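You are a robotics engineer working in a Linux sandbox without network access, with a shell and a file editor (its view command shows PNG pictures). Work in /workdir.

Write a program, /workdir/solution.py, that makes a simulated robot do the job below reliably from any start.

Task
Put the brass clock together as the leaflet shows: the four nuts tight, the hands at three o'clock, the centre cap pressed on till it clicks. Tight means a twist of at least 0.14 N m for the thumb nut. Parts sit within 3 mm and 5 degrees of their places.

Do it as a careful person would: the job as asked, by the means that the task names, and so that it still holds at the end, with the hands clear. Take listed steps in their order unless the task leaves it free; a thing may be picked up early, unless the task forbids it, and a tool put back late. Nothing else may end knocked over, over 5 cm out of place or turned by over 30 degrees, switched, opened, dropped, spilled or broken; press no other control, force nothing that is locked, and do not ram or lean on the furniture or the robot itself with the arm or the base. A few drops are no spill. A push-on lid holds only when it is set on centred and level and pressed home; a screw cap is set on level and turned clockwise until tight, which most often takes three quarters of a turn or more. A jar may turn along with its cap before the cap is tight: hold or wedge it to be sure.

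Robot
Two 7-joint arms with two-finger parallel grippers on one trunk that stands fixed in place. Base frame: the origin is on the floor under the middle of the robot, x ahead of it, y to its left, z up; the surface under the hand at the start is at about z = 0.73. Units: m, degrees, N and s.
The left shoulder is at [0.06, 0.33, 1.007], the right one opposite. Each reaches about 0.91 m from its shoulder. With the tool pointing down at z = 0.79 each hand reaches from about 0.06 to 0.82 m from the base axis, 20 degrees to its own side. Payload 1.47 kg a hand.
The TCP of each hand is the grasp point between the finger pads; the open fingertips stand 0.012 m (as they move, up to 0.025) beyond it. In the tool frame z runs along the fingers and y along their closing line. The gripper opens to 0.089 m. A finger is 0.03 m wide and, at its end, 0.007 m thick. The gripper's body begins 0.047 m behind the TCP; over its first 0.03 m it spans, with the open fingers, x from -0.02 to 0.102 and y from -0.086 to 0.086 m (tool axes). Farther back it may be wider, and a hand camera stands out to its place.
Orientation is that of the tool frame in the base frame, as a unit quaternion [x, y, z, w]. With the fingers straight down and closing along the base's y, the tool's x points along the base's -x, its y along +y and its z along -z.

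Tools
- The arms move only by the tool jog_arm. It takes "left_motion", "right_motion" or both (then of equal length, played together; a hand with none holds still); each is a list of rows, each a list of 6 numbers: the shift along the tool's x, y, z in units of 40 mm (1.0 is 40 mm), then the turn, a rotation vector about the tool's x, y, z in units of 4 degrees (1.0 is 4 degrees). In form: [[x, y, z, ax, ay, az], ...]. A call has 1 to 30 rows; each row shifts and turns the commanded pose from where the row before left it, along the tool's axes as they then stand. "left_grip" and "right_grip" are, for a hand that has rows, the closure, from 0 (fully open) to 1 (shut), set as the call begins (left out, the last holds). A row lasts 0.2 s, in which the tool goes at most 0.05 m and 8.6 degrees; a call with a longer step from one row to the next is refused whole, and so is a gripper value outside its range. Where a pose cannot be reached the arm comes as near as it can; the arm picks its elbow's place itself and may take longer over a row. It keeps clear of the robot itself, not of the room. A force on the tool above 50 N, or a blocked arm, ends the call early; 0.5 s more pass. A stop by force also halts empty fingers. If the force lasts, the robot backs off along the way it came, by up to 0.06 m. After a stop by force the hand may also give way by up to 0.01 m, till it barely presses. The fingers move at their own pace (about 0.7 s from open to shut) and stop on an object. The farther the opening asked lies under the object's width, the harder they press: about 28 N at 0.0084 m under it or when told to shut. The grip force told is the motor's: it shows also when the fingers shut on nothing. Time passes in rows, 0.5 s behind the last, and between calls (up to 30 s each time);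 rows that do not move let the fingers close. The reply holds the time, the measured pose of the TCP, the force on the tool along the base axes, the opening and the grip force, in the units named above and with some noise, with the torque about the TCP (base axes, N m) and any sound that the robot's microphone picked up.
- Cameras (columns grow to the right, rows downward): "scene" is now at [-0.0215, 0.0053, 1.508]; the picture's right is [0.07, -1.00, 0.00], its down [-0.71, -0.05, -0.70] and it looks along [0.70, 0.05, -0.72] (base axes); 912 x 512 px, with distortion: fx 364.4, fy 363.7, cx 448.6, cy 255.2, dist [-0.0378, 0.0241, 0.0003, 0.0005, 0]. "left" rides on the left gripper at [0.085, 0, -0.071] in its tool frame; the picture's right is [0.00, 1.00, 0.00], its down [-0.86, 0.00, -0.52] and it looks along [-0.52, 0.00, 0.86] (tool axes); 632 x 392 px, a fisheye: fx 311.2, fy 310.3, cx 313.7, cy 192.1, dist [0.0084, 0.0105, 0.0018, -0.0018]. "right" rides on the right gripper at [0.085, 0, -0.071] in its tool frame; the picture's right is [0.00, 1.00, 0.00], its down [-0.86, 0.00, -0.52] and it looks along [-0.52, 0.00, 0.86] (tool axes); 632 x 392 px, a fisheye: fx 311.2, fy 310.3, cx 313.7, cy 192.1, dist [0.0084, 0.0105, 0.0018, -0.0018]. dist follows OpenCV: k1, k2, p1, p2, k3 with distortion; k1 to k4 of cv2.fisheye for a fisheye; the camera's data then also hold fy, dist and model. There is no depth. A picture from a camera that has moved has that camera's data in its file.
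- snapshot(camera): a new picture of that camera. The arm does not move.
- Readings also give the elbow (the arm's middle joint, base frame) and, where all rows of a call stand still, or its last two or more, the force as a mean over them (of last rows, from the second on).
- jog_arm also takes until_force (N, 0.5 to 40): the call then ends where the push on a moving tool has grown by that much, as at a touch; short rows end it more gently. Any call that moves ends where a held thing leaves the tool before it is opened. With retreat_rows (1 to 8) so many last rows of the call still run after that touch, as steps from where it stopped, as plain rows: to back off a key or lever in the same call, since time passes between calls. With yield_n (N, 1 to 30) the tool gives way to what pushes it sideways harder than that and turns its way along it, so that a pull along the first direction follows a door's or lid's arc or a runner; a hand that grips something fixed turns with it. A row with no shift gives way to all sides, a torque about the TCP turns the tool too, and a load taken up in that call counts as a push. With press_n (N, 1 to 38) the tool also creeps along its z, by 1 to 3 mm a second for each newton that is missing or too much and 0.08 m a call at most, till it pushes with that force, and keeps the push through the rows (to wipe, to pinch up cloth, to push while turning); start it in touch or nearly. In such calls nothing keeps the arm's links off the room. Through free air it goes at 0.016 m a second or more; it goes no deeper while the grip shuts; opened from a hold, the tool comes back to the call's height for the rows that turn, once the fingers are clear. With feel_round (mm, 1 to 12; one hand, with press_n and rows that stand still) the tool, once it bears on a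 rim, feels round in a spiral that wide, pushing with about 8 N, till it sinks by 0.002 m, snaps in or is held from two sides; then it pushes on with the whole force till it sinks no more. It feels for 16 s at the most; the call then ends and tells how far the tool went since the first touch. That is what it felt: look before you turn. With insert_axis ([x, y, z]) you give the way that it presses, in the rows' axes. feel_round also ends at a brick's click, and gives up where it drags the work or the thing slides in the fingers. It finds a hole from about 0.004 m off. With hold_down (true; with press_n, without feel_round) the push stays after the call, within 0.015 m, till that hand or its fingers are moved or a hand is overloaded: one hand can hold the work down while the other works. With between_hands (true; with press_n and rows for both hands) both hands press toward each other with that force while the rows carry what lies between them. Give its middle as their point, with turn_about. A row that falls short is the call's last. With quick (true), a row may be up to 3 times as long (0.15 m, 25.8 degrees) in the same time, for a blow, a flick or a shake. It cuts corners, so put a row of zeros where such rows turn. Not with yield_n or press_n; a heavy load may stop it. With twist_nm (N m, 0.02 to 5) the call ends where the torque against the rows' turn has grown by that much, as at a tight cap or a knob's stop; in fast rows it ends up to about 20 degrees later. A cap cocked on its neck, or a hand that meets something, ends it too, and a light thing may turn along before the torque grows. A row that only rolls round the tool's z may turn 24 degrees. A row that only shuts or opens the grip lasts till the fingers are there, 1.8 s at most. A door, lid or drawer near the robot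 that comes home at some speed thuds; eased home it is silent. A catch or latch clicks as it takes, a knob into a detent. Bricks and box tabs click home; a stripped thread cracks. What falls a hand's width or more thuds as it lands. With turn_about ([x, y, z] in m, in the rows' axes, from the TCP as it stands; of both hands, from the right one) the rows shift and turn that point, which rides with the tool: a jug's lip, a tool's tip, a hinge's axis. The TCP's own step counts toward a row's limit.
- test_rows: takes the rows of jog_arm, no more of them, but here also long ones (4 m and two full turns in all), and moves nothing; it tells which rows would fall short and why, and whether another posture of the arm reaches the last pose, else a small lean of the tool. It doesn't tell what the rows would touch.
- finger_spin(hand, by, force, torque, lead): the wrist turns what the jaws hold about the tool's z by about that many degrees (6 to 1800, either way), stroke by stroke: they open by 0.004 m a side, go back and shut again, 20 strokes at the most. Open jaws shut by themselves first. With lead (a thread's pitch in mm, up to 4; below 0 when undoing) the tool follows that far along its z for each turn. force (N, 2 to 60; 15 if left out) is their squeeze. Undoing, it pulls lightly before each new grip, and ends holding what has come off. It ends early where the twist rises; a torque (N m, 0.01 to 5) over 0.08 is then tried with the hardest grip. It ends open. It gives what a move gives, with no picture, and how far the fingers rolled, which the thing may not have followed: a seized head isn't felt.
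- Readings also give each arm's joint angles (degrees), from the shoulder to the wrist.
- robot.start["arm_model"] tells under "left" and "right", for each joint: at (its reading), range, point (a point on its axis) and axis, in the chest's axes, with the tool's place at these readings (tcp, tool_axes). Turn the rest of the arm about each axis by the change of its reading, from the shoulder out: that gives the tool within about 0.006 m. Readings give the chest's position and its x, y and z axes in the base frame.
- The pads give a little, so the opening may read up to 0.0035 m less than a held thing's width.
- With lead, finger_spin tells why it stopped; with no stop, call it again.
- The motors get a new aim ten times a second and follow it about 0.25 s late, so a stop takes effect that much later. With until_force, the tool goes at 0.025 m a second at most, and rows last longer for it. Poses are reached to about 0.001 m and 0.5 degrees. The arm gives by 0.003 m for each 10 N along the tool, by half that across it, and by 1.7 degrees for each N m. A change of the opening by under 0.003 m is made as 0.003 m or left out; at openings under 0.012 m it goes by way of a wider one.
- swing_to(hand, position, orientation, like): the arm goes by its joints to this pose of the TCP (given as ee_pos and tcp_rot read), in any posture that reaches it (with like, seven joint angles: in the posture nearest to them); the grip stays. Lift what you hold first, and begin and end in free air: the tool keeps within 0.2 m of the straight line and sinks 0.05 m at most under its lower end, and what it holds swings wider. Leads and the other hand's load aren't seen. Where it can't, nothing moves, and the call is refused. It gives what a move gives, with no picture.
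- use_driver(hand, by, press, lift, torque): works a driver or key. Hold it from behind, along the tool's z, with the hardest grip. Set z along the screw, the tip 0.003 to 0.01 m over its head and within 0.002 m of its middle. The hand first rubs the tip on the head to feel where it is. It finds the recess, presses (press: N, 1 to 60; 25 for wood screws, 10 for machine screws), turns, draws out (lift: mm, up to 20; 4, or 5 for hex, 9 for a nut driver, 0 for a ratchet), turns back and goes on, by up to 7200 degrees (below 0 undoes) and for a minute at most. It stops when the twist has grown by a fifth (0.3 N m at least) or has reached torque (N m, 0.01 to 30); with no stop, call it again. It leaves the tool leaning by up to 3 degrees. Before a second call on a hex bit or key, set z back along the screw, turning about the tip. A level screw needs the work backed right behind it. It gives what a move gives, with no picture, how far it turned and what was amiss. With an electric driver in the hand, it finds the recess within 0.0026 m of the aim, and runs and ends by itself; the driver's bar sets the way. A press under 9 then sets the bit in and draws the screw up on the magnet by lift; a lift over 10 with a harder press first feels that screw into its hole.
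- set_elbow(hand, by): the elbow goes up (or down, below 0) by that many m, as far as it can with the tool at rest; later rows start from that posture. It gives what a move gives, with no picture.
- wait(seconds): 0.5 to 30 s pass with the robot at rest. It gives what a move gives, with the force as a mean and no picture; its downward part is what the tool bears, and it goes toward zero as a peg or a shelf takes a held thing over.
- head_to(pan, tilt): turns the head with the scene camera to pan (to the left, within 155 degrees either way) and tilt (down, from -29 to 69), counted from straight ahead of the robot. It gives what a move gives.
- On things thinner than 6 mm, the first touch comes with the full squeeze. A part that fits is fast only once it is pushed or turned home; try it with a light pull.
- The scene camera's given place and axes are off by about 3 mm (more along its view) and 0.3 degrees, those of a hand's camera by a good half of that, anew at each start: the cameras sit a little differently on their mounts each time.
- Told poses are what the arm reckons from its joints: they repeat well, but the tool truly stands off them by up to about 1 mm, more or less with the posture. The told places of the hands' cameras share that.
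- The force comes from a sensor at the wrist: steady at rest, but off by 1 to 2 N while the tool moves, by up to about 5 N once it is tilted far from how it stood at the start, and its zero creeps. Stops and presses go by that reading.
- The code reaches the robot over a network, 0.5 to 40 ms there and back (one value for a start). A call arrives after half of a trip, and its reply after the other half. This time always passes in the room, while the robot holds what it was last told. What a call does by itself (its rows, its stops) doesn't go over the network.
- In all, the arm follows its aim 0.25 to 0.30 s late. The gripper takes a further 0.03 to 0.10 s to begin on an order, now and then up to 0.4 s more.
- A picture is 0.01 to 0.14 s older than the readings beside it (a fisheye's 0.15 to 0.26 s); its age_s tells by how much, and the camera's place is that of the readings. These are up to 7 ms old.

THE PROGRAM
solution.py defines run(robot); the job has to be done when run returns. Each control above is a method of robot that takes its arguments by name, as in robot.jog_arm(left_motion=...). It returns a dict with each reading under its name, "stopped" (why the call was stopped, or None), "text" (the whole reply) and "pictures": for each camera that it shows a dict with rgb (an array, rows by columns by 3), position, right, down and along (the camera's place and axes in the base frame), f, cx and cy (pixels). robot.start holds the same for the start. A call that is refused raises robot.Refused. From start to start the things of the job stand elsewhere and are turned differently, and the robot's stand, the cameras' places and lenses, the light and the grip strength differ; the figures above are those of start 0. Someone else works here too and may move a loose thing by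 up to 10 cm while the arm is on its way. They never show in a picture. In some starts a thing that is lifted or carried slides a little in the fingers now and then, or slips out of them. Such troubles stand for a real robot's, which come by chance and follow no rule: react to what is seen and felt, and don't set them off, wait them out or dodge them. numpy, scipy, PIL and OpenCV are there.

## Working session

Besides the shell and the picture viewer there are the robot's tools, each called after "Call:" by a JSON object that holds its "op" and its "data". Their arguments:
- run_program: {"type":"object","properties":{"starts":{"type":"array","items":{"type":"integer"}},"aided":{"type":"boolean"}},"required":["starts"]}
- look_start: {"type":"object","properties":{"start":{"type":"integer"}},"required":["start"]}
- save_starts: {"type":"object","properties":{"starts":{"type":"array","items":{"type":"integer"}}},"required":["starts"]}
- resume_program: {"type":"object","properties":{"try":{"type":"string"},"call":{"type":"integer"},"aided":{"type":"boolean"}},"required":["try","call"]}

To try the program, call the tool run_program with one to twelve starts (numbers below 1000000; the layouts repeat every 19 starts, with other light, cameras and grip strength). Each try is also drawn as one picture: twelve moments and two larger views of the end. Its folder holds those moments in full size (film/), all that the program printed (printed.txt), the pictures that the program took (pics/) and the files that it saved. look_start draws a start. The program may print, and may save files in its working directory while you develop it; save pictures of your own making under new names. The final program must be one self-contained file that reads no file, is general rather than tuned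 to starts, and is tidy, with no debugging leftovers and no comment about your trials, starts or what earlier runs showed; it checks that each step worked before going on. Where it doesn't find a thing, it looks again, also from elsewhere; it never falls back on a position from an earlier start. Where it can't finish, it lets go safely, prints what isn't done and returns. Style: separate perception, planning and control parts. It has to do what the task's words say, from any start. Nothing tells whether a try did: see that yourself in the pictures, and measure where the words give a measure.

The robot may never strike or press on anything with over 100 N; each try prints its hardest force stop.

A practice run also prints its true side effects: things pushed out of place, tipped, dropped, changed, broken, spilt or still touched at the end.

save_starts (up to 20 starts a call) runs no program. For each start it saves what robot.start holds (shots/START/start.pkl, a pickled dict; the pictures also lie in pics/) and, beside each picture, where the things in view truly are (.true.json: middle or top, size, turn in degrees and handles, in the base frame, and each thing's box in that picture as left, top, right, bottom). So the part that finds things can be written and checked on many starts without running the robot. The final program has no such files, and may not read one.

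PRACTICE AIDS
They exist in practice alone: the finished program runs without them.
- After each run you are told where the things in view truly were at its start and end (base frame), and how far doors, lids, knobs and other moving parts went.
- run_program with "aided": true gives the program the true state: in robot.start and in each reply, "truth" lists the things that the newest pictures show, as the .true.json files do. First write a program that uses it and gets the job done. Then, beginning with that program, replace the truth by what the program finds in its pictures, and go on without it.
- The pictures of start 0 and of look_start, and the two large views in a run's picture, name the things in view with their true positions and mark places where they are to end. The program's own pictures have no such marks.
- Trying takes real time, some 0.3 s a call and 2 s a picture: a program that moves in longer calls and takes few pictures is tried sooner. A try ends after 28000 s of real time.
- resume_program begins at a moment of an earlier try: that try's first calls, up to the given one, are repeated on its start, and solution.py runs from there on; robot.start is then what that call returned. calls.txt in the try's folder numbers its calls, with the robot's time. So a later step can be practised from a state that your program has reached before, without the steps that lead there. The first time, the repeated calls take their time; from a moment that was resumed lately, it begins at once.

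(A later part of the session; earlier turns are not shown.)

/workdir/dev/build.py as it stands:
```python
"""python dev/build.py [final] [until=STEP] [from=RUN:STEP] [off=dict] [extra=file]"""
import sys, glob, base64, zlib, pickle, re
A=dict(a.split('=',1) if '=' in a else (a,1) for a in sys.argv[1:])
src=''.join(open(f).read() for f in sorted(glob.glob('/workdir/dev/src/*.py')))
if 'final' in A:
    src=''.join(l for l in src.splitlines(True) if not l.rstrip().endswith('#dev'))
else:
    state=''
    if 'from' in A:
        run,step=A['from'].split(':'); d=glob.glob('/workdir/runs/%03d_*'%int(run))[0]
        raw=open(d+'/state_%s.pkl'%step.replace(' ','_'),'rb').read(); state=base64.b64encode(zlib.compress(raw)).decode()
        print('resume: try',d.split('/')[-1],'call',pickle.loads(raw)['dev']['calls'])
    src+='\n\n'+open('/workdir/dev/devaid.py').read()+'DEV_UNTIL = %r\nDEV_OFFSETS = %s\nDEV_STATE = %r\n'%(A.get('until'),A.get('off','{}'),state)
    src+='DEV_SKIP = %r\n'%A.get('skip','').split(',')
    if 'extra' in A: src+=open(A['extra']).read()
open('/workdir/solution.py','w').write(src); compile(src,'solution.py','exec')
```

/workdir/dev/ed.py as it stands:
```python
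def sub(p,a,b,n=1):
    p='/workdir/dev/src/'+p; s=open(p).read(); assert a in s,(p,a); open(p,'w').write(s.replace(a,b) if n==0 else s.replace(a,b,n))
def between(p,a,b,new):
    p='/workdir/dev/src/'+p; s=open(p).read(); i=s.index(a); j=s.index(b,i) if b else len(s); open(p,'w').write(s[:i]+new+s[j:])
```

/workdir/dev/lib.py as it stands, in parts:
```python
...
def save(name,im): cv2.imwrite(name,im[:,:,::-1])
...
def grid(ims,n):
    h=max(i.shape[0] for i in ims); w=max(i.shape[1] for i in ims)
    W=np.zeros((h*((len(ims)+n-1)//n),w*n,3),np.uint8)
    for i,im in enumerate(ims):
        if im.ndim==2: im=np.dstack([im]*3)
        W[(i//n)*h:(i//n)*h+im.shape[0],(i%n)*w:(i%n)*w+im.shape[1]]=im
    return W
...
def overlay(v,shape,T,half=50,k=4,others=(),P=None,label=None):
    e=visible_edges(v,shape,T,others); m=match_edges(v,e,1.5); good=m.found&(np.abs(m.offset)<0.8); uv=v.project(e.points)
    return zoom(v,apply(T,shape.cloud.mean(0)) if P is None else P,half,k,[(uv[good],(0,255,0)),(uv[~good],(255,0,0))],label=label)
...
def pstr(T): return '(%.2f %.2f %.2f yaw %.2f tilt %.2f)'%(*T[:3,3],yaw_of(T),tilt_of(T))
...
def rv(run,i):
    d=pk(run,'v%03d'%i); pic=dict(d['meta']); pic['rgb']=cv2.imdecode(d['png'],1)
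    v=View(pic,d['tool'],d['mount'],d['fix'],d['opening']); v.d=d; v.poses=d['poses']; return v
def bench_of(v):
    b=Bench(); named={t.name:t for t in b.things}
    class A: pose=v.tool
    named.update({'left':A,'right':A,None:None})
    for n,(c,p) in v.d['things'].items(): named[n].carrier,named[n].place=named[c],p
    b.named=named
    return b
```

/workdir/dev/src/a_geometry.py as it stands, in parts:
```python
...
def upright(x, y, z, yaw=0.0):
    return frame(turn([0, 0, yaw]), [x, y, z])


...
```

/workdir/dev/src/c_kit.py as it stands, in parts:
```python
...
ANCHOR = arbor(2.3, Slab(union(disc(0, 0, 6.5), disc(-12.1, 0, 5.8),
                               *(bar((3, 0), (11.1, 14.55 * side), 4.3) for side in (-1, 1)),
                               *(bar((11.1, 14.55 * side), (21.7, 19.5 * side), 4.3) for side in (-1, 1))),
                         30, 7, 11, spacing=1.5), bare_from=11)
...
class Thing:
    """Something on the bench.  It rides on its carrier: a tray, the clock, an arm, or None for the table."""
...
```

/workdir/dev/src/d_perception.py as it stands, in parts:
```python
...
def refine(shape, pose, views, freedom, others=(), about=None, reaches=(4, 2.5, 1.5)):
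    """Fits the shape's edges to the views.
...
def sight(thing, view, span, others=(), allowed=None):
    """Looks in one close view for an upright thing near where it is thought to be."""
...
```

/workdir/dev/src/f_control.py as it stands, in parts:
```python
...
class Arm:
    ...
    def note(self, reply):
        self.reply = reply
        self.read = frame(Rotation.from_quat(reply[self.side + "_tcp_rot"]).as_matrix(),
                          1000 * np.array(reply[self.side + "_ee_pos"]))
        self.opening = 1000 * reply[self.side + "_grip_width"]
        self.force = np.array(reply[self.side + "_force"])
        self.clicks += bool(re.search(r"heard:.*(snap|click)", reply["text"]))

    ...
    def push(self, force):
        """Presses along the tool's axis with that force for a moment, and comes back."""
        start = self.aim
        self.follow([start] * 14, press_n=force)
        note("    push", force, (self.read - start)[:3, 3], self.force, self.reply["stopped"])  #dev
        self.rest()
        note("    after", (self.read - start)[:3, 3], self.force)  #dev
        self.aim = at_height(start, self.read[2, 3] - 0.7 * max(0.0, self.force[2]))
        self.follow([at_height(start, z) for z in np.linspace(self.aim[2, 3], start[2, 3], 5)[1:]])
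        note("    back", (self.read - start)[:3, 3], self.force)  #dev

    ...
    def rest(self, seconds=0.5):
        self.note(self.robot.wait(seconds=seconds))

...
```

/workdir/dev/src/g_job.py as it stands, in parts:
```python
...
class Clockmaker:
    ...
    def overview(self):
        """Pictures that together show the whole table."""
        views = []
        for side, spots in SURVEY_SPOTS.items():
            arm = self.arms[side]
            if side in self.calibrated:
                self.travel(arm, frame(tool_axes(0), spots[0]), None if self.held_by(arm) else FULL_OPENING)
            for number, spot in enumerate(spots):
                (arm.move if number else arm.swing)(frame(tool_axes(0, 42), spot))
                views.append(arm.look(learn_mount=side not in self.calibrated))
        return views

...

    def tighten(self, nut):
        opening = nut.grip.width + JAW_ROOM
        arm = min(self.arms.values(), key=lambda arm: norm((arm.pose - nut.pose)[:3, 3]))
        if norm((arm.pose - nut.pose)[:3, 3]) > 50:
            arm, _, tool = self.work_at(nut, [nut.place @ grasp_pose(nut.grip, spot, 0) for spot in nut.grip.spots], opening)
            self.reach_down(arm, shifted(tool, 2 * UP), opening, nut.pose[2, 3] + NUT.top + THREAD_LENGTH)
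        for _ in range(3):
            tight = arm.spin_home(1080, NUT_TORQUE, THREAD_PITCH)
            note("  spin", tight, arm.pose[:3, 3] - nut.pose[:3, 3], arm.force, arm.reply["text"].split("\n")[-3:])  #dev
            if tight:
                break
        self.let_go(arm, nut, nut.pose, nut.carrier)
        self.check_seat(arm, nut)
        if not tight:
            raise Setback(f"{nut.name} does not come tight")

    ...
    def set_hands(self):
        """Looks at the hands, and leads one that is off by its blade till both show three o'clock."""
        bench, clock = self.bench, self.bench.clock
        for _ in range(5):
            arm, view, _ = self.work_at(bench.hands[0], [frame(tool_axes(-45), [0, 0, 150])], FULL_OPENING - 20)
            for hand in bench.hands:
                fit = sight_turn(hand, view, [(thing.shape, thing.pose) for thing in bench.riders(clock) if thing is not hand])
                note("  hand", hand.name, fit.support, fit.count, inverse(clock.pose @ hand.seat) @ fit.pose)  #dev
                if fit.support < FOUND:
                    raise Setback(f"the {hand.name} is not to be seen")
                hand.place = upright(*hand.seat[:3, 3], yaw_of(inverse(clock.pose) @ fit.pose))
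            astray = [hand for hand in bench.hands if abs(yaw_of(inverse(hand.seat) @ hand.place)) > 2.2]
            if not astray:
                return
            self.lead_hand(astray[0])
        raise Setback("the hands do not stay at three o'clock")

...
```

Call:
{"op": "resume_program", "data": {"try": "016_start0", "call": 698, "aided": true}}

```text
start 0: the program ran to its end; ended at 1407 s after 154 calls; force stops 0; side effects: none; picture: runs/018_start0/film.png
truly, at the start (base frame, m): clock back plate middle [0.798, 0.038, 0.783], turned -108.0 degrees; spring barrel middle [0.72, 0.416, 0.767], turned -77.0 degrees; escape wheel middle [0.65, 0.308, 0.767], turned -77.0 degrees; clock anchor middle [0.63, 0.392, 0.767], turned -77.0 degrees; large clock wheel middle [0.741, 0.324, 0.767], turned -77.0 degrees; medium clock wheel middle [0.761, 0.241, 0.767], turned -77.0 degrees; hour wheel middle [0.668, 0.23, 0.752], turned -77.0 degrees; clock pillar middle [0.651, -0.107, 0.767], turned -95.0 degrees; clock pillar middle [0.647, -0.152, 0.767], turned -95.0 degrees; clock pillar middle [0.644, -0.196, 0.767], turned -95.0 degrees; clock pillar middle [0.64, -0.241, 0.767], turned -95.0 degrees; hour hand middle [0.616, -0.288, 0.748], turned -95.0 degrees; minute hand middle [0.62, -0.33, 0.748], turned -95.0 degrees; clock front plate middle [0.798, -0.14, 0.752], turned -90.0 degrees; clock dial middle [0.824, -0.324, 0.739], turned -110.0 degrees; thumb nut middle [0.593, -0.102, 0.75], turned -95.0 degrees
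truly, at the end (base frame, m): clock back plate middle [0.615, 0.02, 0.783], turned -91.0 degrees; spring barrel middle [0.576, 0.039, 0.769], turned -122.0 degrees; escape wheel middle [0.641, 0.01, 0.769], turned -85.0 degrees; clock anchor middle [0.65, 0.039, 0.769], turned -104.0 degrees; large clock wheel middle [0.607, 0.02, 0.769], turned -102.0 degrees; medium clock wheel middle [0.619, -0.01, 0.769], turned -116.0 degrees; hour wheel middle [0.607, 0.02, 0.803], turned -25.0 degrees; clock pillar middle [0.67, 0.078, 0.769], turned -85.0 degrees; clock pillar middle [0.668, -0.039, 0.769], turned -84.0 degrees; clock pillar middle [0.546, 0.08, 0.769], turned -69.0 degrees; clock pillar middle [0.544, -0.036, 0.769], turned -84.0 degrees; hour hand middle [0.606, 0.006, 0.815], turned 177.0 degrees; minute hand middle [0.629, 0.021, 0.823], turned -90.0 degrees; clock front plate middle [0.615, 0.021, 0.796], turned -91.0 degrees; clock dial middle [0.607, 0.021, 0.8], turned -91.0 degrees; thumb nut middle [0.67, 0.077, 0.801], turned 86.0 degrees
The clock is together.
```

```bash
cd /workdir; cat runs/018*/notes.txt | cut -c1-220; cat > /tmp/a.py <<'E'
exec(open('/workdir/dev/lib.py').read())
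ims=[]
for i in (13,14,15,16,17):
    v=rv(8,i); b=bench_of(v); T=v.poses['anchor']
    if i==14:
        f=sight(Thing('a',ANCHOR,None,v.poses['anchor'],True),v,6); print(pstr(f.pose),f.support); T=f.pose
        for y in range(-6,12,2):
            f=refine(ANCHOR,v.poses['anchor']@upright(0,0,0,y),[v],[1,1,0.3,0,0,3],reaches=(2,1.5)); print(y,pstr(f.pose),f.support)
    ims.append(overlay(v,ANCHOR,T,half=80,k=3,label=str(i)))
save('pics/a.png',grid(ims,3))
E
python /tmp/a.py
```

```text
c704 v115   clock (606.76 20.28 745.43 yaw -1.65) s0.71 n654 [-0.01 -0.80 -0.57]
c704 v115   hand hour hand 0.87 54 (0.02 0.37 -0.07 yaw 0.74)
c704 v115   hand minute hand 0.61 120 (0.03 -0.46 -0.16 yaw -0.52)
c704 v115 == done set hands t=1198
c707 v116 take cap left yaw -30 lean 0 (610.42 140.35 729.99 yaw 15.00) s0.80 n49 [0.19 0.09 -0.01]
c715 v117   gripped w 14.8 off [-0.50 0.20 -0.01] F [-0.20 0.20 0.00] (610.72 140.08 730.01 yaw 15.00) s0.65 n34 moved [0.30 -0.26 0.01]
c715 v117   in hand [0.83 -0.13 21.40] plan [-0.00 -0.00 21.40]
c720 v118   hold 0.82 unmoved 0.71 ref 0.65 34 [-0.08 0.01 -0.21] [0.01 3.29 0.00]
c720 v118   clock (606.87 20.20 745.48 yaw -1.66) s0.74 n598 [0.10 -0.09 -0.52]
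c724 v119   hold 0.64 unmoved 0.65 ref 0.65 33 [0.34 0.05 -0.33] [-0.03 0.39 0.00]
c724 v119   clock (606.67 20.44 745.68 yaw -1.56) s0.61 n540 [-0.20 0.24 -0.32]
c728 v119   insert [0.00 0.00 0.00] from [0.15 -0.11 11.70] to [1.25 -0.61 2.40] True F [1.90 -0.60 0.80]
c733 v120   clock (606.52 20.55 745.55 yaw -1.55) s0.64 n554 [-0.15 0.11 -0.45]
c733 v120   seated 0.43 49 (-0.15 -0.10 1.45 yaw -0.00)
c733 v120 == done cap t=1236
c736 v121   clock (606.68 20.25 745.56 yaw -1.67) s0.73 n571 [0.17 -0.29 -0.44]
c741 v121   cap top True [0.42 -0.15 3.40]
c742 v121   SOUND heard: snap
c742 v121     push 15 [0.51 -0.28 -1.30] [-5.70 3.00 15.00] None
c743 v121     after [0.51 -0.28 -1.30] [-5.60 3.10 14.80]
c744 v121     back [-0.49 0.02 0.00] [-0.20 0.20 0.00]
c745 v121 == done press cap t=1253
c748 v122   clock (606.62 20.26 745.51 yaw -1.66) s0.72 n627 [-0.06 0.00 -0.49]
c748 v122   hand hour hand 0.69 54 (0.09 0.22 -0.02 yaw 1.01)
c748 v122   hand minute hand 0.70 77 (-0.03 -0.36 -0.07 yaw -0.79)
c748 v122 == done check hands t=1255
c751 v123   clock (606.62 20.27 745.51 yaw -1.65) s0.73 n626 [-0.01 0.02 -0.49]
c751 v123   hand hour hand 0.78 54 (0.14 0.27 -0.04 yaw -11.13)
c751 v123   hand minute hand 0.71 77 (0.07 -0.36 -0.08 yaw 8.21)
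c754 v124   clock (606.96 20.68 745.32 yaw -1.60) s0.74 n612 [0.34 0.41 -0.68]
c761 v124   led 11.93 11.10 [-0.20 -0.10 0.20] None
c766 v125   clock (606.83 20.11 745.51 yaw -1.66) s0.73 n625 [-0.13 -0.57 -0.49]
c766 v125   hand hour hand 0.85 54 (0.26 0.53 -0.08 yaw -1.29)
c766 v125   hand minute hand 0.64 78 (0.05 -0.67 -0.16 yaw 17.00)
c771 v126   clock (607.07 20.88 745.88 yaw -1.18) s0.74 n602 [0.24 0.77 -0.12]
c778 v126   led -17.80 4.10 [-0.40 -0.30 0.40] None
c785 v127   clock (606.89 20.25 745.39 yaw -1.63) s0.72 n622 [-0.18 -0.63 -0.61]
c785 v127   hand hour hand 0.93 54 (0.54 0.05 -0.00 yaw -2.75)
c785 v127   hand minute hand 0.71 77 (0.09 -0.23 -0.03 yaw 4.37)
c788 v128   clock (607.04 20.59 745.33 yaw -1.63) s0.73 n621 [0.15 0.34 -0.67]
c795 v128   led 3.55 10.70 [-1.00 -0.30 0.20] None
c800 v129   clock (606.86 20.27 745.42 yaw -1.67) s0.71 n624 [-0.18 -0.31 -0.58]
c800 v129   hand hour hand 0.85 54 (0.54 0.10 -0.01 yaw -0.61)
c800 v129   hand minute hand 0.76 78 (0.11 -0.56 -0.14 yaw 7.93)
c803 v130   clock (606.71 19.84 745.46 yaw -1.64) s0.69 n590 [-0.15 -0.43 -0.54]
c810 v130   led -8.73 3.00 [-0.20 -0.20 0.40] None
c815 v131   clock (606.73 20.36 745.40 yaw -1.64) s0.74 n626 [0.02 0.52 -0.60]
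c815 v131   hand hour hand 0.87 55 (0.60 0.05 -0.02 yaw -0.85)
c815 v131   hand minute hand 0.70 77 (0.03 -0.41 -0.11 yaw -2.02)
c815 v131 == done off t=1352
c818 v132   clock (606.72 20.39 745.49 yaw -1.67) s0.72 n621 [-0.01 0.03 -0.51]
c818 v132   hand hour hand 0.91 54 (0.52 0.26 -0.02 yaw 11.04)
c818 v132   hand minute hand 0.78 77 (-0.17 -0.54 -0.14 yaw -10.37)
c821 v133   clock (606.94 20.63 745.29 yaw -1.60) s0.73 n635 [0.22 0.24 -0.71]
c828 v133   led -11.84 11.10 [0.00 0.40 0.00] None
c833 v134   clock (606.75 20.23 745.38 yaw -1.64) s0.72 n626 [-0.19 -0.40 -0.62]
c833 v134   hand hour hand 0.89 53 (0.23 0.17 -0.03 yaw -1.39)
c833 v134   hand minute hand 0.62 76 (-0.05 0.05 0.01 yaw -23.13)
c836 v135   clock (606.78 20.22 745.56 yaw -1.65) s0.71 n589 [0.03 -0.01 -0.44]
c843 v135   led 23.93 3.00 [0.40 -2.50 0.40] None
c848 v136   clock (606.76 20.15 745.40 yaw -1.65) s0.72 n625 [-0.02 -0.07 -0.60]
c848 v136   hand hour hand 0.85 54 (0.27 0.19 0.00 yaw -1.40)
c848 v136   hand minute hand 0.66 76 (0.01 0.00 -0.01 yaw -0.13)
c848 v136 == done back t=1400
(628.86 394.47 743.89 yaw -74.91 tilt 0.00) 0.6666666666666666
-6 (628.98 394.42 743.97 yaw -83.42 tilt 0.00) 0.38202247191011235
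-4 (628.99 394.43 743.98 yaw -78.96 tilt 0.00) 0.4367816091954023
-2 (628.95 394.45 743.96 yaw -77.02 tilt 0.00) 0.5280898876404494
0 (628.97 394.45 743.96 yaw -75.11 tilt 0.00) 0.6555555555555556
2 (628.94 394.46 743.94 yaw -74.92 tilt 0.00) 0.6444444444444445
4 (628.93 394.45 743.95 yaw -74.78 tilt 0.00) 0.6444444444444445
6 (628.90 394.47 743.93 yaw -74.63 tilt 0.00) 0.6333333333333333
8 (628.99 394.39 743.98 yaw -69.02 tilt 0.00) 0.35106382978723405
10 (629.05 394.39 744.02 yaw -65.05 tilt 0.00) 0.40425531914893614
```

View /workdir/pics/a.png

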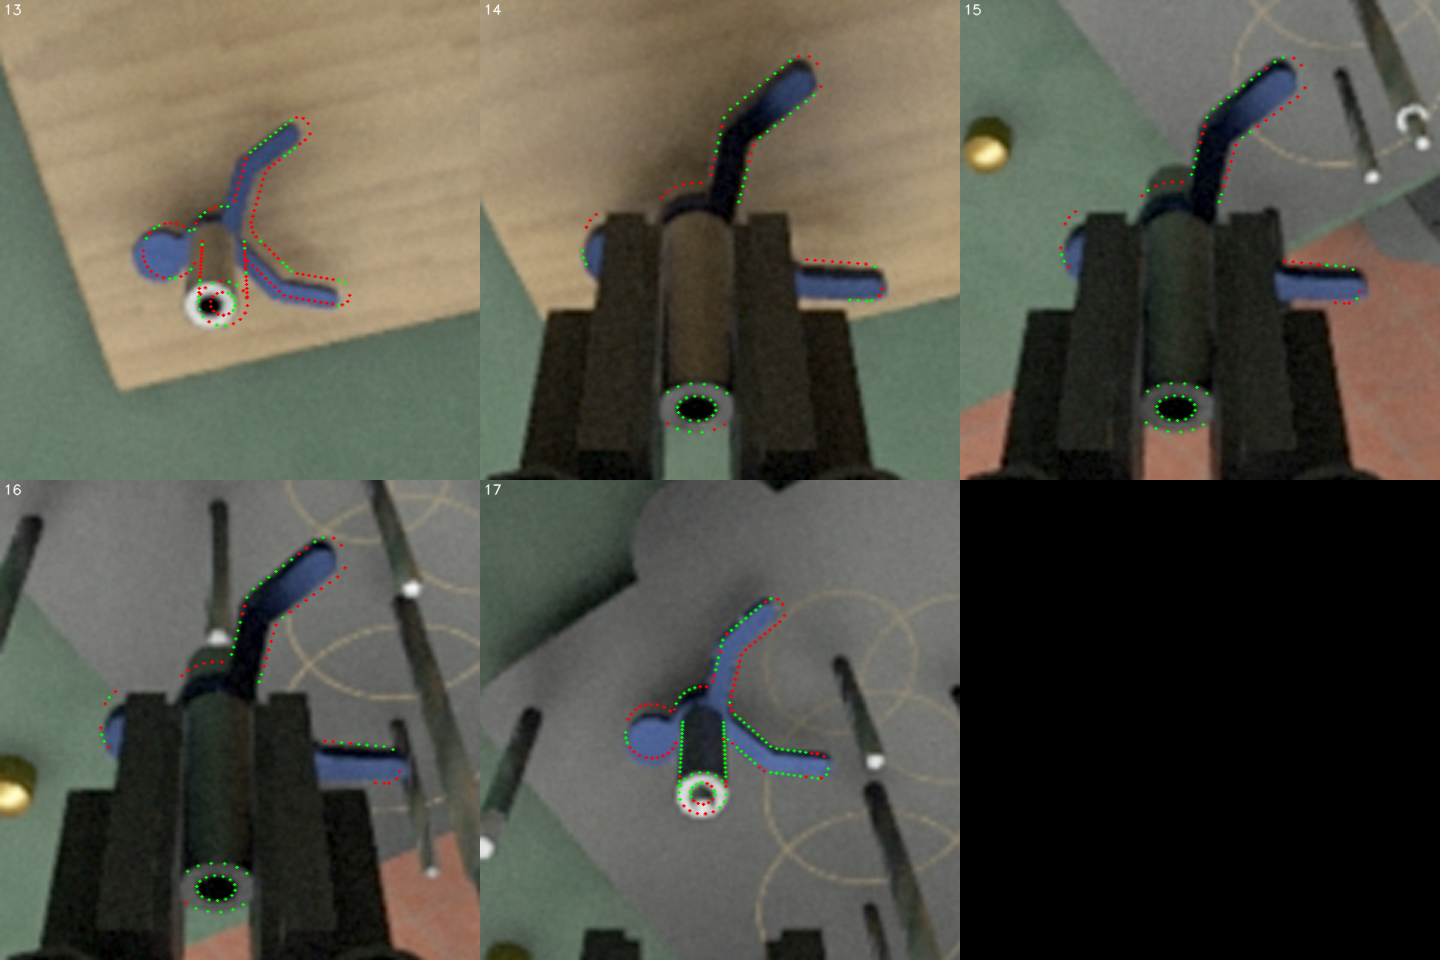

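```bash
cd /workdir; cat > /tmp/e.py <<'E'
exec(open('/workdir/dev/ed.py').read())
sub('g_job.py','''            if side in self.calibrated:
                self.travel''','''            if self.bench.table is not None:
                self.travel''')
sub('g_job.py','''        for _ in range(5):
            arm, view, _''','''        for _ in range(8):
            arm, view, _''')
sub('g_job.py','''    def tighten(self, nut):
''','''    def tighten(self, nut):
        if nut.carrier is not self.bench.clock:  #dev
            return  #dev
''')
sub('f_control.py','''        note("    push", force, (self.read - start)[:3, 3], self.force, self.reply["stopped"])  #dev
        self.rest()
        note("    after", (self.read - start)[:3, 3], self.force)  #dev
''','''        note("    push", force, (self.read - start)[:3, 3], self.force, self.reply["stopped"])  #dev
''')
E
python /tmp/e.py; python dev/build.py; df -h /workdir | tail -1; du -sh runs
```

```text
/dev/vda        252G  1.9G   80G   3% /
347M	runs
```

Call:
{"op": "run_program", "data": {"starts": [1,2,3,4,5,6,7,8,9,10,11,12], "aided": true}}

```text
start 1: the program ran to its end; ended at 2109 s after 1176 calls; force stops 0; side effects: none; picture: runs/019_start1/film.png
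truly, at the start (base frame, m): clock back plate middle [0.791, 0.06, 0.783], turned -78.0 degrees; spring barrel middle [0.698, 0.415, 0.767], turned -82.0 degrees; escape wheel middle [0.618, 0.313, 0.767], turned -82.0 degrees; clock anchor middle [0.606, 0.399, 0.767], turned -82.0 degrees; large clock wheel middle [0.711, 0.321, 0.767], turned -82.0 degrees; medium clock wheel middle [0.722, 0.236, 0.767], turned -82.0 degrees; hour wheel middle [0.628, 0.234, 0.752], turned -82.0 degrees; clock pillar middle [0.663, -0.142, 0.767], turned -98.0 degrees; clock pillar middle [0.656, -0.187, 0.767], turned -98.0 degrees; clock pillar middle [0.649, -0.232, 0.767], turned -98.0 degrees; clock pillar middle [0.643, -0.276, 0.767], turned -98.0 degrees; hour hand middle [0.616, -0.322, 0.748], turned -98.0 degrees; minute hand middle [0.616, -0.363, 0.748], turned -98.0 degrees; clock front plate middle [0.827, -0.129, 0.752], turned -88.0 degrees; clock dial middle [0.815, -0.299, 0.739], turned -86.0 degrees; thumb nut middle [0.605, -0.134, 0.75], turned -98.0 degrees
truly, at the end (base frame, m): clock back plate middle [0.628, 0.001, 0.783], turned -87.0 degrees; spring barrel middle [0.589, 0.016, 0.769], turned -117.0 degrees; escape wheel middle [0.655, -0.007, 0.769], turned -96.0 degrees; clock anchor middle [0.662, 0.022, 0.769], turned -103.0 degrees; large clock wheel middle [0.621, 0.0, 0.769], turned -97.0 degrees; medium clock wheel middle [0.635, -0.029, 0.769], turned -112.0 degrees; hour wheel middle [0.62, 0.001, 0.803], turned -18.0 degrees; clock pillar middle [0.679, 0.062, 0.769], turned -78.0 degrees; clock pillar middle [0.685, -0.053, 0.769], turned -95.0 degrees; clock pillar middle [0.555, 0.055, 0.769], turned -78.0 degrees; clock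 pillar middle [0.562, -0.061, 0.769], turned -79.0 degrees; hour hand middle [0.621, -0.014, 0.815], turned -177.0 degrees; minute hand middle [0.642, 0.002, 0.823], turned -87.0 degrees; clock front plate middle [0.628, 0.002, 0.796], turned -87.0 degrees; clock dial middle [0.62, 0.002, 0.8], turned -87.0 degrees; thumb nut middle [0.605, -0.132, 0.75], turned -98.0 degrees
Setback: the back plate is not where it was
Setback: the back plate is not where it was
Setback: the back plate is not where it was
Setback: the back plate is not where it was
Setback: the back plate is not where it was
GAVE UP calibrate right
Setback: the anchor does not go on
Setback: the anchor does not go on
Setback: the pillar 2 does not go on
Setback: the pillar 3 does not go on
Setback: the pillar 4 does not go on
Setback: no arm can carry the nut 1
Setback: no arm can carry the nut 1
Setback: no arm can carry the nut 1
Setback: no arm can carry the nut 1
Setback: no arm can carry the nut 1
GAVE UP nut 1
Setback: nut 2 does not come tight
Setback: the right arm fell short of its target
Setback: the right arm fell short of its target
Setback: the right arm fell short of its target
Setback: row 1 steps farther than a row can; nothing moved
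GAVE UP tighten nut 2
The clock is together.

start 2: the program ran to its end; ended at 538 s after 369 calls; force stops 0; side effects: skel anchor is still touched; picture: runs/019_start2/film.png
truly, at the start (base frame, m): clock back plate middle [0.782, 0.078, 0.783], turned -88.0 degrees; spring barrel middle [0.706, 0.427, 0.767], turned -88.0 degrees; escape wheel middle [0.616, 0.334, 0.767], turned -88.0 degrees; clock anchor middle [0.614, 0.421, 0.767], turned -88.0 degrees; large clock wheel middle [0.709, 0.332, 0.767], turned -88.0 degrees; medium clock wheel middle [0.712, 0.247, 0.767], turned -88.0 degrees; hour wheel middle [0.619, 0.254, 0.752], turned -88.0 degrees; clock pillar middle [0.622, -0.098, 0.767], turned -83.0 degrees; clock pillar middle [0.628, -0.143, 0.767], turned -83.0 degrees; clock pillar middle [0.633, -0.188, 0.767], turned -83.0 degrees; clock pillar middle [0.639, -0.232, 0.767], turned -83.0 degrees; hour hand middle [0.626, -0.283, 0.748], turned -83.0 degrees; minute hand middle [0.638, -0.323, 0.748], turned -83.0 degrees; clock front plate middle [0.812, -0.139, 0.752], turned -82.0 degrees; clock dial middle [0.867, -0.323, 0.739], turned -136.0 degrees; thumb nut middle [0.564, -0.106, 0.75], turned -83.0 degrees
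truly, at the end (base frame, m): clock back plate middle [0.615, 0.02, 0.783], turned -89.0 degrees; spring barrel middle [0.706, 0.427, 0.767], turned -88.0 degrees; escape wheel middle [0.616, 0.334, 0.767], turned -88.0 degrees; clock anchor middle [0.672, -0.077, 0.876], turned -105.0 degrees; large clock wheel middle [0.709, 0.332, 0.767], turned -88.0 degrees; medium clock wheel middle [0.712, 0.247, 0.767], turned -88.0 degrees; hour wheel middle [0.619, 0.254, 0.752], turned -88.0 degrees; clock pillar middle [0.622, -0.098, 0.767], turned -83.0 degrees; clock pillar middle [0.628, -0.143, 0.767], turned -83.0 degrees; clock pillar middle [0.633, -0.188, 0.767], turned -83.0 degrees; clock pillar middle [0.639, -0.232, 0.767], turned -83.0 degrees; hour hand middle [0.626, -0.283, 0.748], turned -83.0 degrees; minute hand middle [0.638, -0.323, 0.748], turned -83.0 degrees; clock front plate middle [0.812, -0.139, 0.752], turned -82.0 degrees; clock dial middle [0.867, -0.323, 0.739], turned -136.0 degrees; thumb nut middle [0.564, -0.106, 0.75], turned -83.0 degrees
Setback: the back plate is not where it was
Setback: the anchor does not go on
Setback: the anchor does not go on
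Setback: the anchor does not go on
Setback: the anchor does not go on
Setback: the anchor does not go on
GAVE UP anchor
Setback: the left arm fell short of its target
Setback: the left arm fell short of its target
Setback: the left arm fell short of its target
Setback: the left arm fell short of its target
Setback: the left arm fell short of its target
Setback: the left arm fell short of its target
Setback: the left arm fell short of its target
Setback: the left arm fell short of its target
Setback: the left arm fell short of its target
Setback: the left arm fell short of its target
Not done: anchor, escape wheel, barrel, large wheel, medium wheel, pillar 1, pillar 2, pillar 3, pillar 4, front plate, nut 1, tighten nut 1, nut 2, tighten nut 2, nut 3, tighten nut 3, nut 4, tighten nut 4, dial, hour wheel, hour hand, minute hand, set hands, cap, press cap, check hands

start 3: the program crashed; ended at 1194 s after 551 calls; force stops 0; side effects: none; picture: runs/019_start3/film.png
truly, at the start (base frame, m): clock back plate middle [0.757, 0.065, 0.783], turned -99.0 degrees; spring barrel middle [0.711, 0.409, 0.767], turned -93.0 degrees; escape wheel middle [0.613, 0.324, 0.767], turned -93.0 degrees; clock anchor middle [0.618, 0.411, 0.767], turned -93.0 degrees; large clock wheel middle [0.706, 0.314, 0.767], turned -93.0 degrees; medium clock wheel middle [0.701, 0.229, 0.767], turned -93.0 degrees; hour wheel middle [0.609, 0.245, 0.752], turned -93.0 degrees; clock pillar middle [0.632, -0.123, 0.767], turned -93.0 degrees; clock pillar middle [0.63, -0.168, 0.767], turned -93.0 degrees; clock pillar middle [0.627, -0.213, 0.767], turned -93.0 degrees; clock pillar middle [0.625, -0.258, 0.767], turned -93.0 degrees; hour hand middle [0.602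, -0.306, 0.748], turned -93.0 degrees; minute hand middle [0.606, -0.347, 0.748], turned -93.0 degrees; clock front plate middle [0.756, -0.14, 0.752], turned -91.0 degrees; clock dial middle [0.801, -0.341, 0.739], turned -109.0 degrees; thumb nut middle [0.574, -0.12, 0.75], turned -93.0 degrees
truly, at the end (base frame, m): clock back plate middle [0.617, 0.02, 0.783], turned -92.0 degrees; spring barrel middle [0.578, 0.039, 0.769], turned -141.0 degrees; escape wheel middle [0.642, 0.01, 0.769], turned -85.0 degrees; clock anchor middle [0.652, 0.038, 0.769], turned -98.0 degrees; large clock wheel middle [0.609, 0.02, 0.769], turned -121.0 degrees; medium clock wheel middle [0.62, -0.01, 0.769], turned -137.0 degrees; hour wheel middle [0.609, 0.245, 0.752], turned -93.0 degrees; clock pillar middle [0.673, 0.077, 0.769], turned -85.0 degrees; clock pillar middle [0.669, -0.04, 0.769], turned -84.0 degrees; clock pillar middle [0.549, 0.08, 0.769], turned -69.0 degrees; clock pillar middle [0.546, -0.036, 0.769], turned -86.0 degrees; clock front plate middle [0.617, 0.02, 0.796], turned -92.0 degrees; clock dial middle [0.801, -0.341, 0.739], turned -109.0 degrees; thumb nut middle [0.673, 0.077, 0.802], turned -8.0 degrees; thumb nut middle [0.669, -0.039, 0.802], turned -57.0 degrees; thumb nut middle [0.549, 0.08, 0.801], turned -55.0 degrees
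, tool[:3, :3], apply(part.pose, [0, 0, part.shape.top / 2]), opening + 20,
                            17.0 + part.shape.radius / 8)
  File "solution.py", line 1301, in look_at
    self.travel(arm, viewing_pose(axes, point, height, off_fingers), opening)
    ~~~~~~~~~~~^^^^^^^^^^^^^^^^^^^^^^^^^^^^^^^^^^^^^^^^^^^^^^^^^^^^^^^^^^^^^^
  File "solution.py", line 1297, in travel
    arm.move(target, opening, pace=20.0 if self.load_of(arm) else 30.0)
    ~~~~~~~~^^^^^^^^^^^^^^^^^^^^^^^^^^^^^^^^^^^^^^^^^^^^^^^^^^^^^^^^^^^
  File "solution.py", line 1165, in move
    self.move(frame(tool_axes(halfway), (start + target)[:3, 3] / 2), opening, pace)
    ~~~~~~~~~^^^^^^^^^^^^^^^^^^^^^^^^^^^^^^^^^^^^^^^^^^^^^^^^^^^^^^^^^^^^^^^^^^^^^^^
  File "solution.py", line 1165, in move
    self.move(frame(tool_axes(halfway), (start + target)[:3, 3] / 2), opening, pace)
    ~~~~~~~~~^^^^^^^^^^^^^^^^^^^^^^^^^^^^^^^^^^^^^^^^^^^^^^^^^^^^^^^^^^^^^^^^^^^^^^^
  File "solution.py", line 1165, in move
    self.move(frame(tool_axes(halfway), (start + target)[:3, 3] / 2), opening, pace)
    ~~~~~~~~~^^^^^^^^^^^^^^^^^^^^^^^^^^^^^^^^^^^^^^^^^^^^^^^^^^^^^^^^^^^^^^^^^^^^^^^
  [Previous line repeated 981 more times]
  File "solution.py", line 1162, in move
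    start, swing = self.aim, turn_vector(target[:3, :3] @ self.aim[:3, :3].T)
                             ~~~~~~~~~~~^^^^^^^^^^^^^^^^^^^^^^^^^^^^^^^^^^^^^
  File "solution.py", line 38, in turn_vector
    return np.degrees(Rotation.from_matrix(axes[:3, :3]).as_rotvec())
                      ~~~~~~~~~~~~~~~~~~~~^^^^^^^^^^^^^^
  File "scipy/spatial/transform/_rotation.pyx", line 1151, in scipy.spatial.transform._rotation.Rotation.from_matrix
    if not (np.all(np.isfinite(atol)) and np.all(np.isfinite(rtol))):
            ~~~~~~^^^^^^^^^^^^^^^^^^^
    return _wrapreduction_any_all(a, np.logical_and, 'all', axis, out,
                                  keepdims=keepdims, where=where)
    return reduction(axis=axis, out=out, **passkwargs)
RecursionError: maximum recursion depth exceeded

start 4: the program ran to its end; ended at 3293 s after 1928 calls; force stops 0; side effects: none; picture: runs/019_start4/film.png
truly, at the start (base frame, m): clock back plate middle [0.802, 0.047, 0.783], turned -87.0 degrees; spring barrel middle [0.77, 0.388, 0.767], turned -119.0 degrees; escape wheel middle [0.646, 0.353, 0.767], turned -119.0 degrees; clock anchor middle [0.687, 0.43, 0.767], turned -119.0 degrees; large clock wheel middle [0.725, 0.305, 0.767], turned -119.0 degrees; medium clock wheel middle [0.684, 0.23, 0.767], turned -119.0 degrees; hour wheel middle [0.608, 0.283, 0.752], turned -119.0 degrees; clock pillar middle [0.667, -0.11, 0.767], turned -90.0 degrees; clock pillar middle [0.667, -0.155, 0.767], turned -90.0 degrees; clock pillar middle [0.668, -0.2, 0.767], turned -90.0 degrees; clock pillar middle [0.668, -0.245, 0.767], turned -90.0 degrees; hour hand middle [0.648, -0.294, 0.748], turned -90.0 degrees; minute hand middle [0.654, -0.335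, 0.748], turned -90.0 degrees; clock front plate middle [0.809, -0.132, 0.752], turned -92.0 degrees; clock dial middle [0.846, -0.305, 0.739], turned -89.0 degrees; thumb nut middle [0.609, -0.11, 0.75], turned -90.0 degrees
truly, at the end (base frame, m): clock back plate middle [0.632, -0.001, 0.783], turned -88.0 degrees; spring barrel middle [0.592, 0.015, 0.769], turned -141.0 degrees; escape wheel middle [0.658, -0.01, 0.769], turned -141.0 degrees; clock anchor middle [0.666, 0.019, 0.769], turned -102.0 degrees; large clock wheel middle [0.624, -0.002, 0.769], turned -142.0 degrees; medium clock wheel middle [0.637, -0.031, 0.769], turned -155.0 degrees; hour wheel middle [0.65, 0.12, 0.738], turned -65.0 degrees; clock pillar middle [0.684, 0.058, 0.769], turned -81.0 degrees; clock pillar middle [0.688, -0.058, 0.769], turned -96.0 degrees; clock pillar middle [0.56, 0.054, 0.769], turned -82.0 degrees; clock pillar middle [0.563, -0.062, 0.769], turned -81.0 degrees; hour hand middle [0.62, -0.016, 0.799], turned 162.0 degrees; minute hand middle [0.645, -0.005, 0.812], turned -100.0 degrees; clock front plate middle [0.632, -0.002, 0.796], turned -88.0 degrees; clock dial middle [0.605, 0.004, 0.793], turned -105.0 degrees; thumb nut middle [0.609, -0.11, 0.75], turned -90.0 degrees
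Setback: no arm can carry the nut 1
Setback: no arm can carry the nut 1
Setback: no arm can carry the nut 1
Setback: no arm can carry the nut 1
Setback: no arm can carry the nut 1
GAVE UP nut 1
Setback: the right arm was stopped: stopped in row 6 (right hand): the held thing left the tool; the commanded pose is now the measured one
Setback: no arm can carry the nut 2
Setback: no arm can carry the nut 2
Setback: no arm can carry the nut 2
Setback: no arm can carry the nut 2
GAVE UP nut 2
Setback: the dial does not go on
Setback: no arm can carry the dial
Setback: no arm can carry the dial
Setback: no arm can carry the dial
Setback: no arm can carry the dial
GAVE UP dial
Setback: the hour wheel does not go on
Setback: the hour wheel does not go on
Setback: the hour wheel does not go on
Setback: the hour wheel does not go on
Setback: the hour wheel does not go on
GAVE UP hour wheel
Setback: the minute hand is not to be seen
Setback: the minute hand is not to be seen
Setback: the minute hand is not to be seen
Setback: the minute hand is not to be seen
Setback: the hands do not stay at three o'clock
GAVE UP set hands
Setback: the hands do not stay at three o'clock
Setback: the hands do not stay at three o'clock
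Setback: the hands do not stay at three o'clock
Setback: the hour hand is not to be seen
Setback: the hour hand is not to be seen
GAVE UP check hands
The clock is together.

start 5: the program ran to its end; ended at 4215 s after 2333 calls; force stops 0; side effects: none; picture: runs/019_start5/film.png
truly, at the start (base frame, m): clock back plate middle [0.711, 0.042, 0.783], turned -81.0 degrees; spring barrel middle [0.708, 0.431, 0.767], turned -61.0 degrees; escape wheel middle [0.67, 0.307, 0.767], turned -61.0 degrees; clock anchor middle [0.628, 0.383, 0.767], turned -61.0 degrees; large clock wheel middle [0.754, 0.348, 0.767], turned -61.0 degrees; medium clock wheel middle [0.795, 0.273, 0.767], turned -61.0 degrees; hour wheel middle [0.709, 0.237, 0.752], turned -61.0 degrees; clock pillar middle [0.655, -0.126, 0.767], turned -96.0 degrees; clock pillar middle [0.651, -0.171, 0.767], turned -96.0 degrees; clock pillar middle [0.646, -0.216, 0.767], turned -96.0 degrees; clock pillar middle [0.641, -0.26, 0.767], turned -96.0 degrees; hour hand middle [0.616, -0.307, 0.748], turned -96.0 degrees; minute hand middle [0.619, -0.348, 0.748], turned -96.0 degrees; clock front plate middle [0.78, -0.134, 0.752], turned -90.0 degrees; clock dial middle [0.83, -0.307, 0.739], turned -102.0 degrees; thumb nut middle [0.598, -0.12, 0.75], turned -96.0 degrees
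truly, at the end (base frame, m): clock back plate middle [0.617, 0.021, 0.783], turned -87.0 degrees; spring barrel middle [0.708, 0.431, 0.767], turned -61.0 degrees; escape wheel middle [0.67, 0.307, 0.767], turned -61.0 degrees; clock anchor middle [0.628, 0.383, 0.767], turned -61.0 degrees; large clock wheel middle [0.754, 0.348, 0.767], turned -61.0 degrees; medium clock wheel middle [0.795, 0.273, 0.767], turned -61.0 degrees; hour wheel middle [0.709, 0.237, 0.752], turned -61.0 degrees; clock pillar middle [0.668, 0.082, 0.769], turned -79.0 degrees; clock pillar middle [0.674, -0.034, 0.769], turned -78.0 degrees; clock pillar middle [0.545, 0.075, 0.769], turned -78.0 degrees; clock pillar middle [0.551, -0.041, 0.769], turned -79.0 degrees; hour hand middle [0.606, 0.006, 0.81], turned 166.0 degrees; minute hand middle [0.631, 0.023, 0.816], turned -84.0 degrees; clock front plate middle [0.617, 0.021, 0.796], turned -87.0 degrees; clock dial middle [0.609, 0.021, 0.8], turned -87.0 degrees; thumb nut middle [0.668, 0.082, 0.801], turned 53.0 degrees
Setback: the back plate is not where it was
Setback: the back plate is not where it was
Setback: the back plate is not where it was
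Setback: the back plate is not where it was
Setback: the back plate is not where it was
GAVE UP calibrate right
Setback: the anchor is not where it was
Setback: the anchor is not where it was
Setback: the anchor is not where it was
Setback: the anchor is not where it was
Setback: the anchor is not where it was
GAVE UP anchor
Setback: the escape wheel is not where it was
Setback: the jaws did not close on the escape wheel
Setback: the jaws did not close on the escape wheel
Setback: the escape wheel is not where it was
Setback: the escape wheel is not where it was
GAVE UP escape wheel
Setback: the barrel is not where it was
Setback: the barrel is not where it was
Setback: the barrel is not where it was
Setback: the barrel is not where it was
Setback: the barrel is not where it was
GAVE UP barrel
Setback: the large wheel is not where it was
Setback: the large wheel is not where it was
Setback: the large wheel is not where it was
Setback: the large wheel is not where it was
Setback: the large wheel is not where it was
GAVE UP large wheel
Setback: the medium wheel is not where it was
Setback: the medium wheel is not where it was
Setback: the medium wheel is not where it was
Setback: the medium wheel is not where it was
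Setback: the medium wheel is not where it was
GAVE UP medium wheel
Setback: the jaws did not close on the nut 2
Setback: the nut 2 is not where it was
Setback: no arm can carry the nut 2
Setback: no arm can carry the nut 2
Setback: no arm can carry the nut 2
GAVE UP nut 2
Setback: the hour wheel is not where it was
Setback: no arm can carry the hour wheel
Setback: no arm can carry the hour wheel
Setback: no arm can carry the hour wheel
Setback: no arm can carry the hour wheel
GAVE UP hour wheel
Setback: the hour hand is not to be seen
Setback: the minute hand is not to be seen
Setback: the hands do not stay at three o'clock
Setback: the minute hand is not to be seen
Setback: the hands do not stay at three o'clock
GAVE UP set hands
Setback: the hands do not stay at three o'clock
Setback: the hands do not stay at three o'clock
Setback: the hands do not stay at three o'clock
Setback: the hands do not stay at three o'clock
Setback: the hour hand is not to be seen
GAVE UP check hands
The clock is together.

start 6: the program ran to its end; ended at 893 s after 660 calls; force stops 0; side effects: skel pillar1 is still touched; picture: runs/019_start6/film.png
truly, at the start (base frame, m): clock back plate middle [0.698, 0.059, 0.783], turned -92.0 degrees; spring barrel middle [0.799, 0.407, 0.767], turned -116.0 degrees; escape wheel middle [0.676, 0.368, 0.767], turned -116.0 degrees; clock anchor middle [0.714, 0.446, 0.767], turned -116.0 degrees; large clock wheel middle [0.757, 0.322, 0.767], turned -116.0 degrees; medium clock wheel middle [0.72, 0.246, 0.767], turned -116.0 degrees; hour wheel middle [0.641, 0.296, 0.752], turned -116.0 degrees; clock pillar middle [0.637, -0.098, 0.767], turned -90.0 degrees; clock pillar middle [0.637, -0.143, 0.767],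 turned -90.0 degrees; clock pillar middle [0.637, -0.188, 0.767], turned -90.0 degrees; clock pillar middle [0.637, -0.233, 0.767], turned -90.0 degrees; hour hand middle [0.617, -0.282, 0.748], turned -90.0 degrees; minute hand middle [0.623, -0.323, 0.748], turned -90.0 degrees; clock front plate middle [0.778, -0.131, 0.752], turned -80.0 degrees; clock dial middle [0.834, -0.34, 0.739], turned -144.0 degrees; thumb nut middle [0.579, -0.098, 0.75], turned -90.0 degrees
truly, at the end (base frame, m): clock back plate middle [0.618, 0.019, 0.783], turned -91.0 degrees; spring barrel middle [0.579, 0.037, 0.769], turned -147.0 degrees; escape wheel middle [0.644, 0.009, 0.769], turned -143.0 degrees; clock anchor middle [0.69, 0.147, 0.753], turned -106.0 degrees; large clock wheel middle [0.61, 0.019, 0.769], turned -147.0 degrees; medium clock wheel middle [0.622, -0.011, 0.769], turned -156.0 degrees; hour wheel middle [0.641, 0.296, 0.752], turned -116.0 degrees; clock pillar middle [0.672, 0.076, 0.769], turned -81.0 degrees; clock pillar middle [0.644, 0.007, 0.889], turned -127.0 degrees; clock pillar middle [0.637, -0.188, 0.767], turned -90.0 degrees; clock pillar middle [0.637, -0.233, 0.767], turned -90.0 degrees; hour hand middle [0.617, -0.282, 0.748], turned -90.0 degrees; minute hand middle [0.623, -0.323, 0.748], turned -90.0 degrees; clock front plate middle [0.778, -0.131, 0.752], turned -80.0 degrees; clock dial middle [0.834, -0.34, 0.739], turned -144.0 degrees; thumb nut middle [0.579, -0.098, 0.75], turned -90.0 degrees
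Setback: the anchor does not go on
Setback: the anchor does not go on
Setback: the anchor does not go on
Setback: the anchor does not go on
Setback: the anchor does not go on
GAVE UP anchor
Setback: the right arm was stopped: stopped in row 7 (right hand): the held thing left the tool; the commanded pose is now the measured one
Setback: the pillar 2 does not go on
Setback: the right arm fell short of its target
Setback: the right arm fell short of its target
Setback: the right arm fell short of its target
GAVE UP pillar 2
Setback: the right arm fell short of its target
Setback: the right arm fell short of its target
Setback: the right arm fell short of its target
Setback: the right arm fell short of its target
Setback: the right arm fell short of its target
Setback: the right arm fell short of its target
Setback: the right arm fell short of its target
Setback: the right arm fell short of its target
Setback: the right arm fell short of its target
Setback: the right arm fell short of its target
Not done: pillar 2, pillar 3, pillar 4, front plate, nut 1, tighten nut 1, nut 2, tighten nut 2, nut 3, tighten nut 3, nut 4, tighten nut 4, dial, hour wheel, hour hand, minute hand, set hands, cap, press cap, check hands

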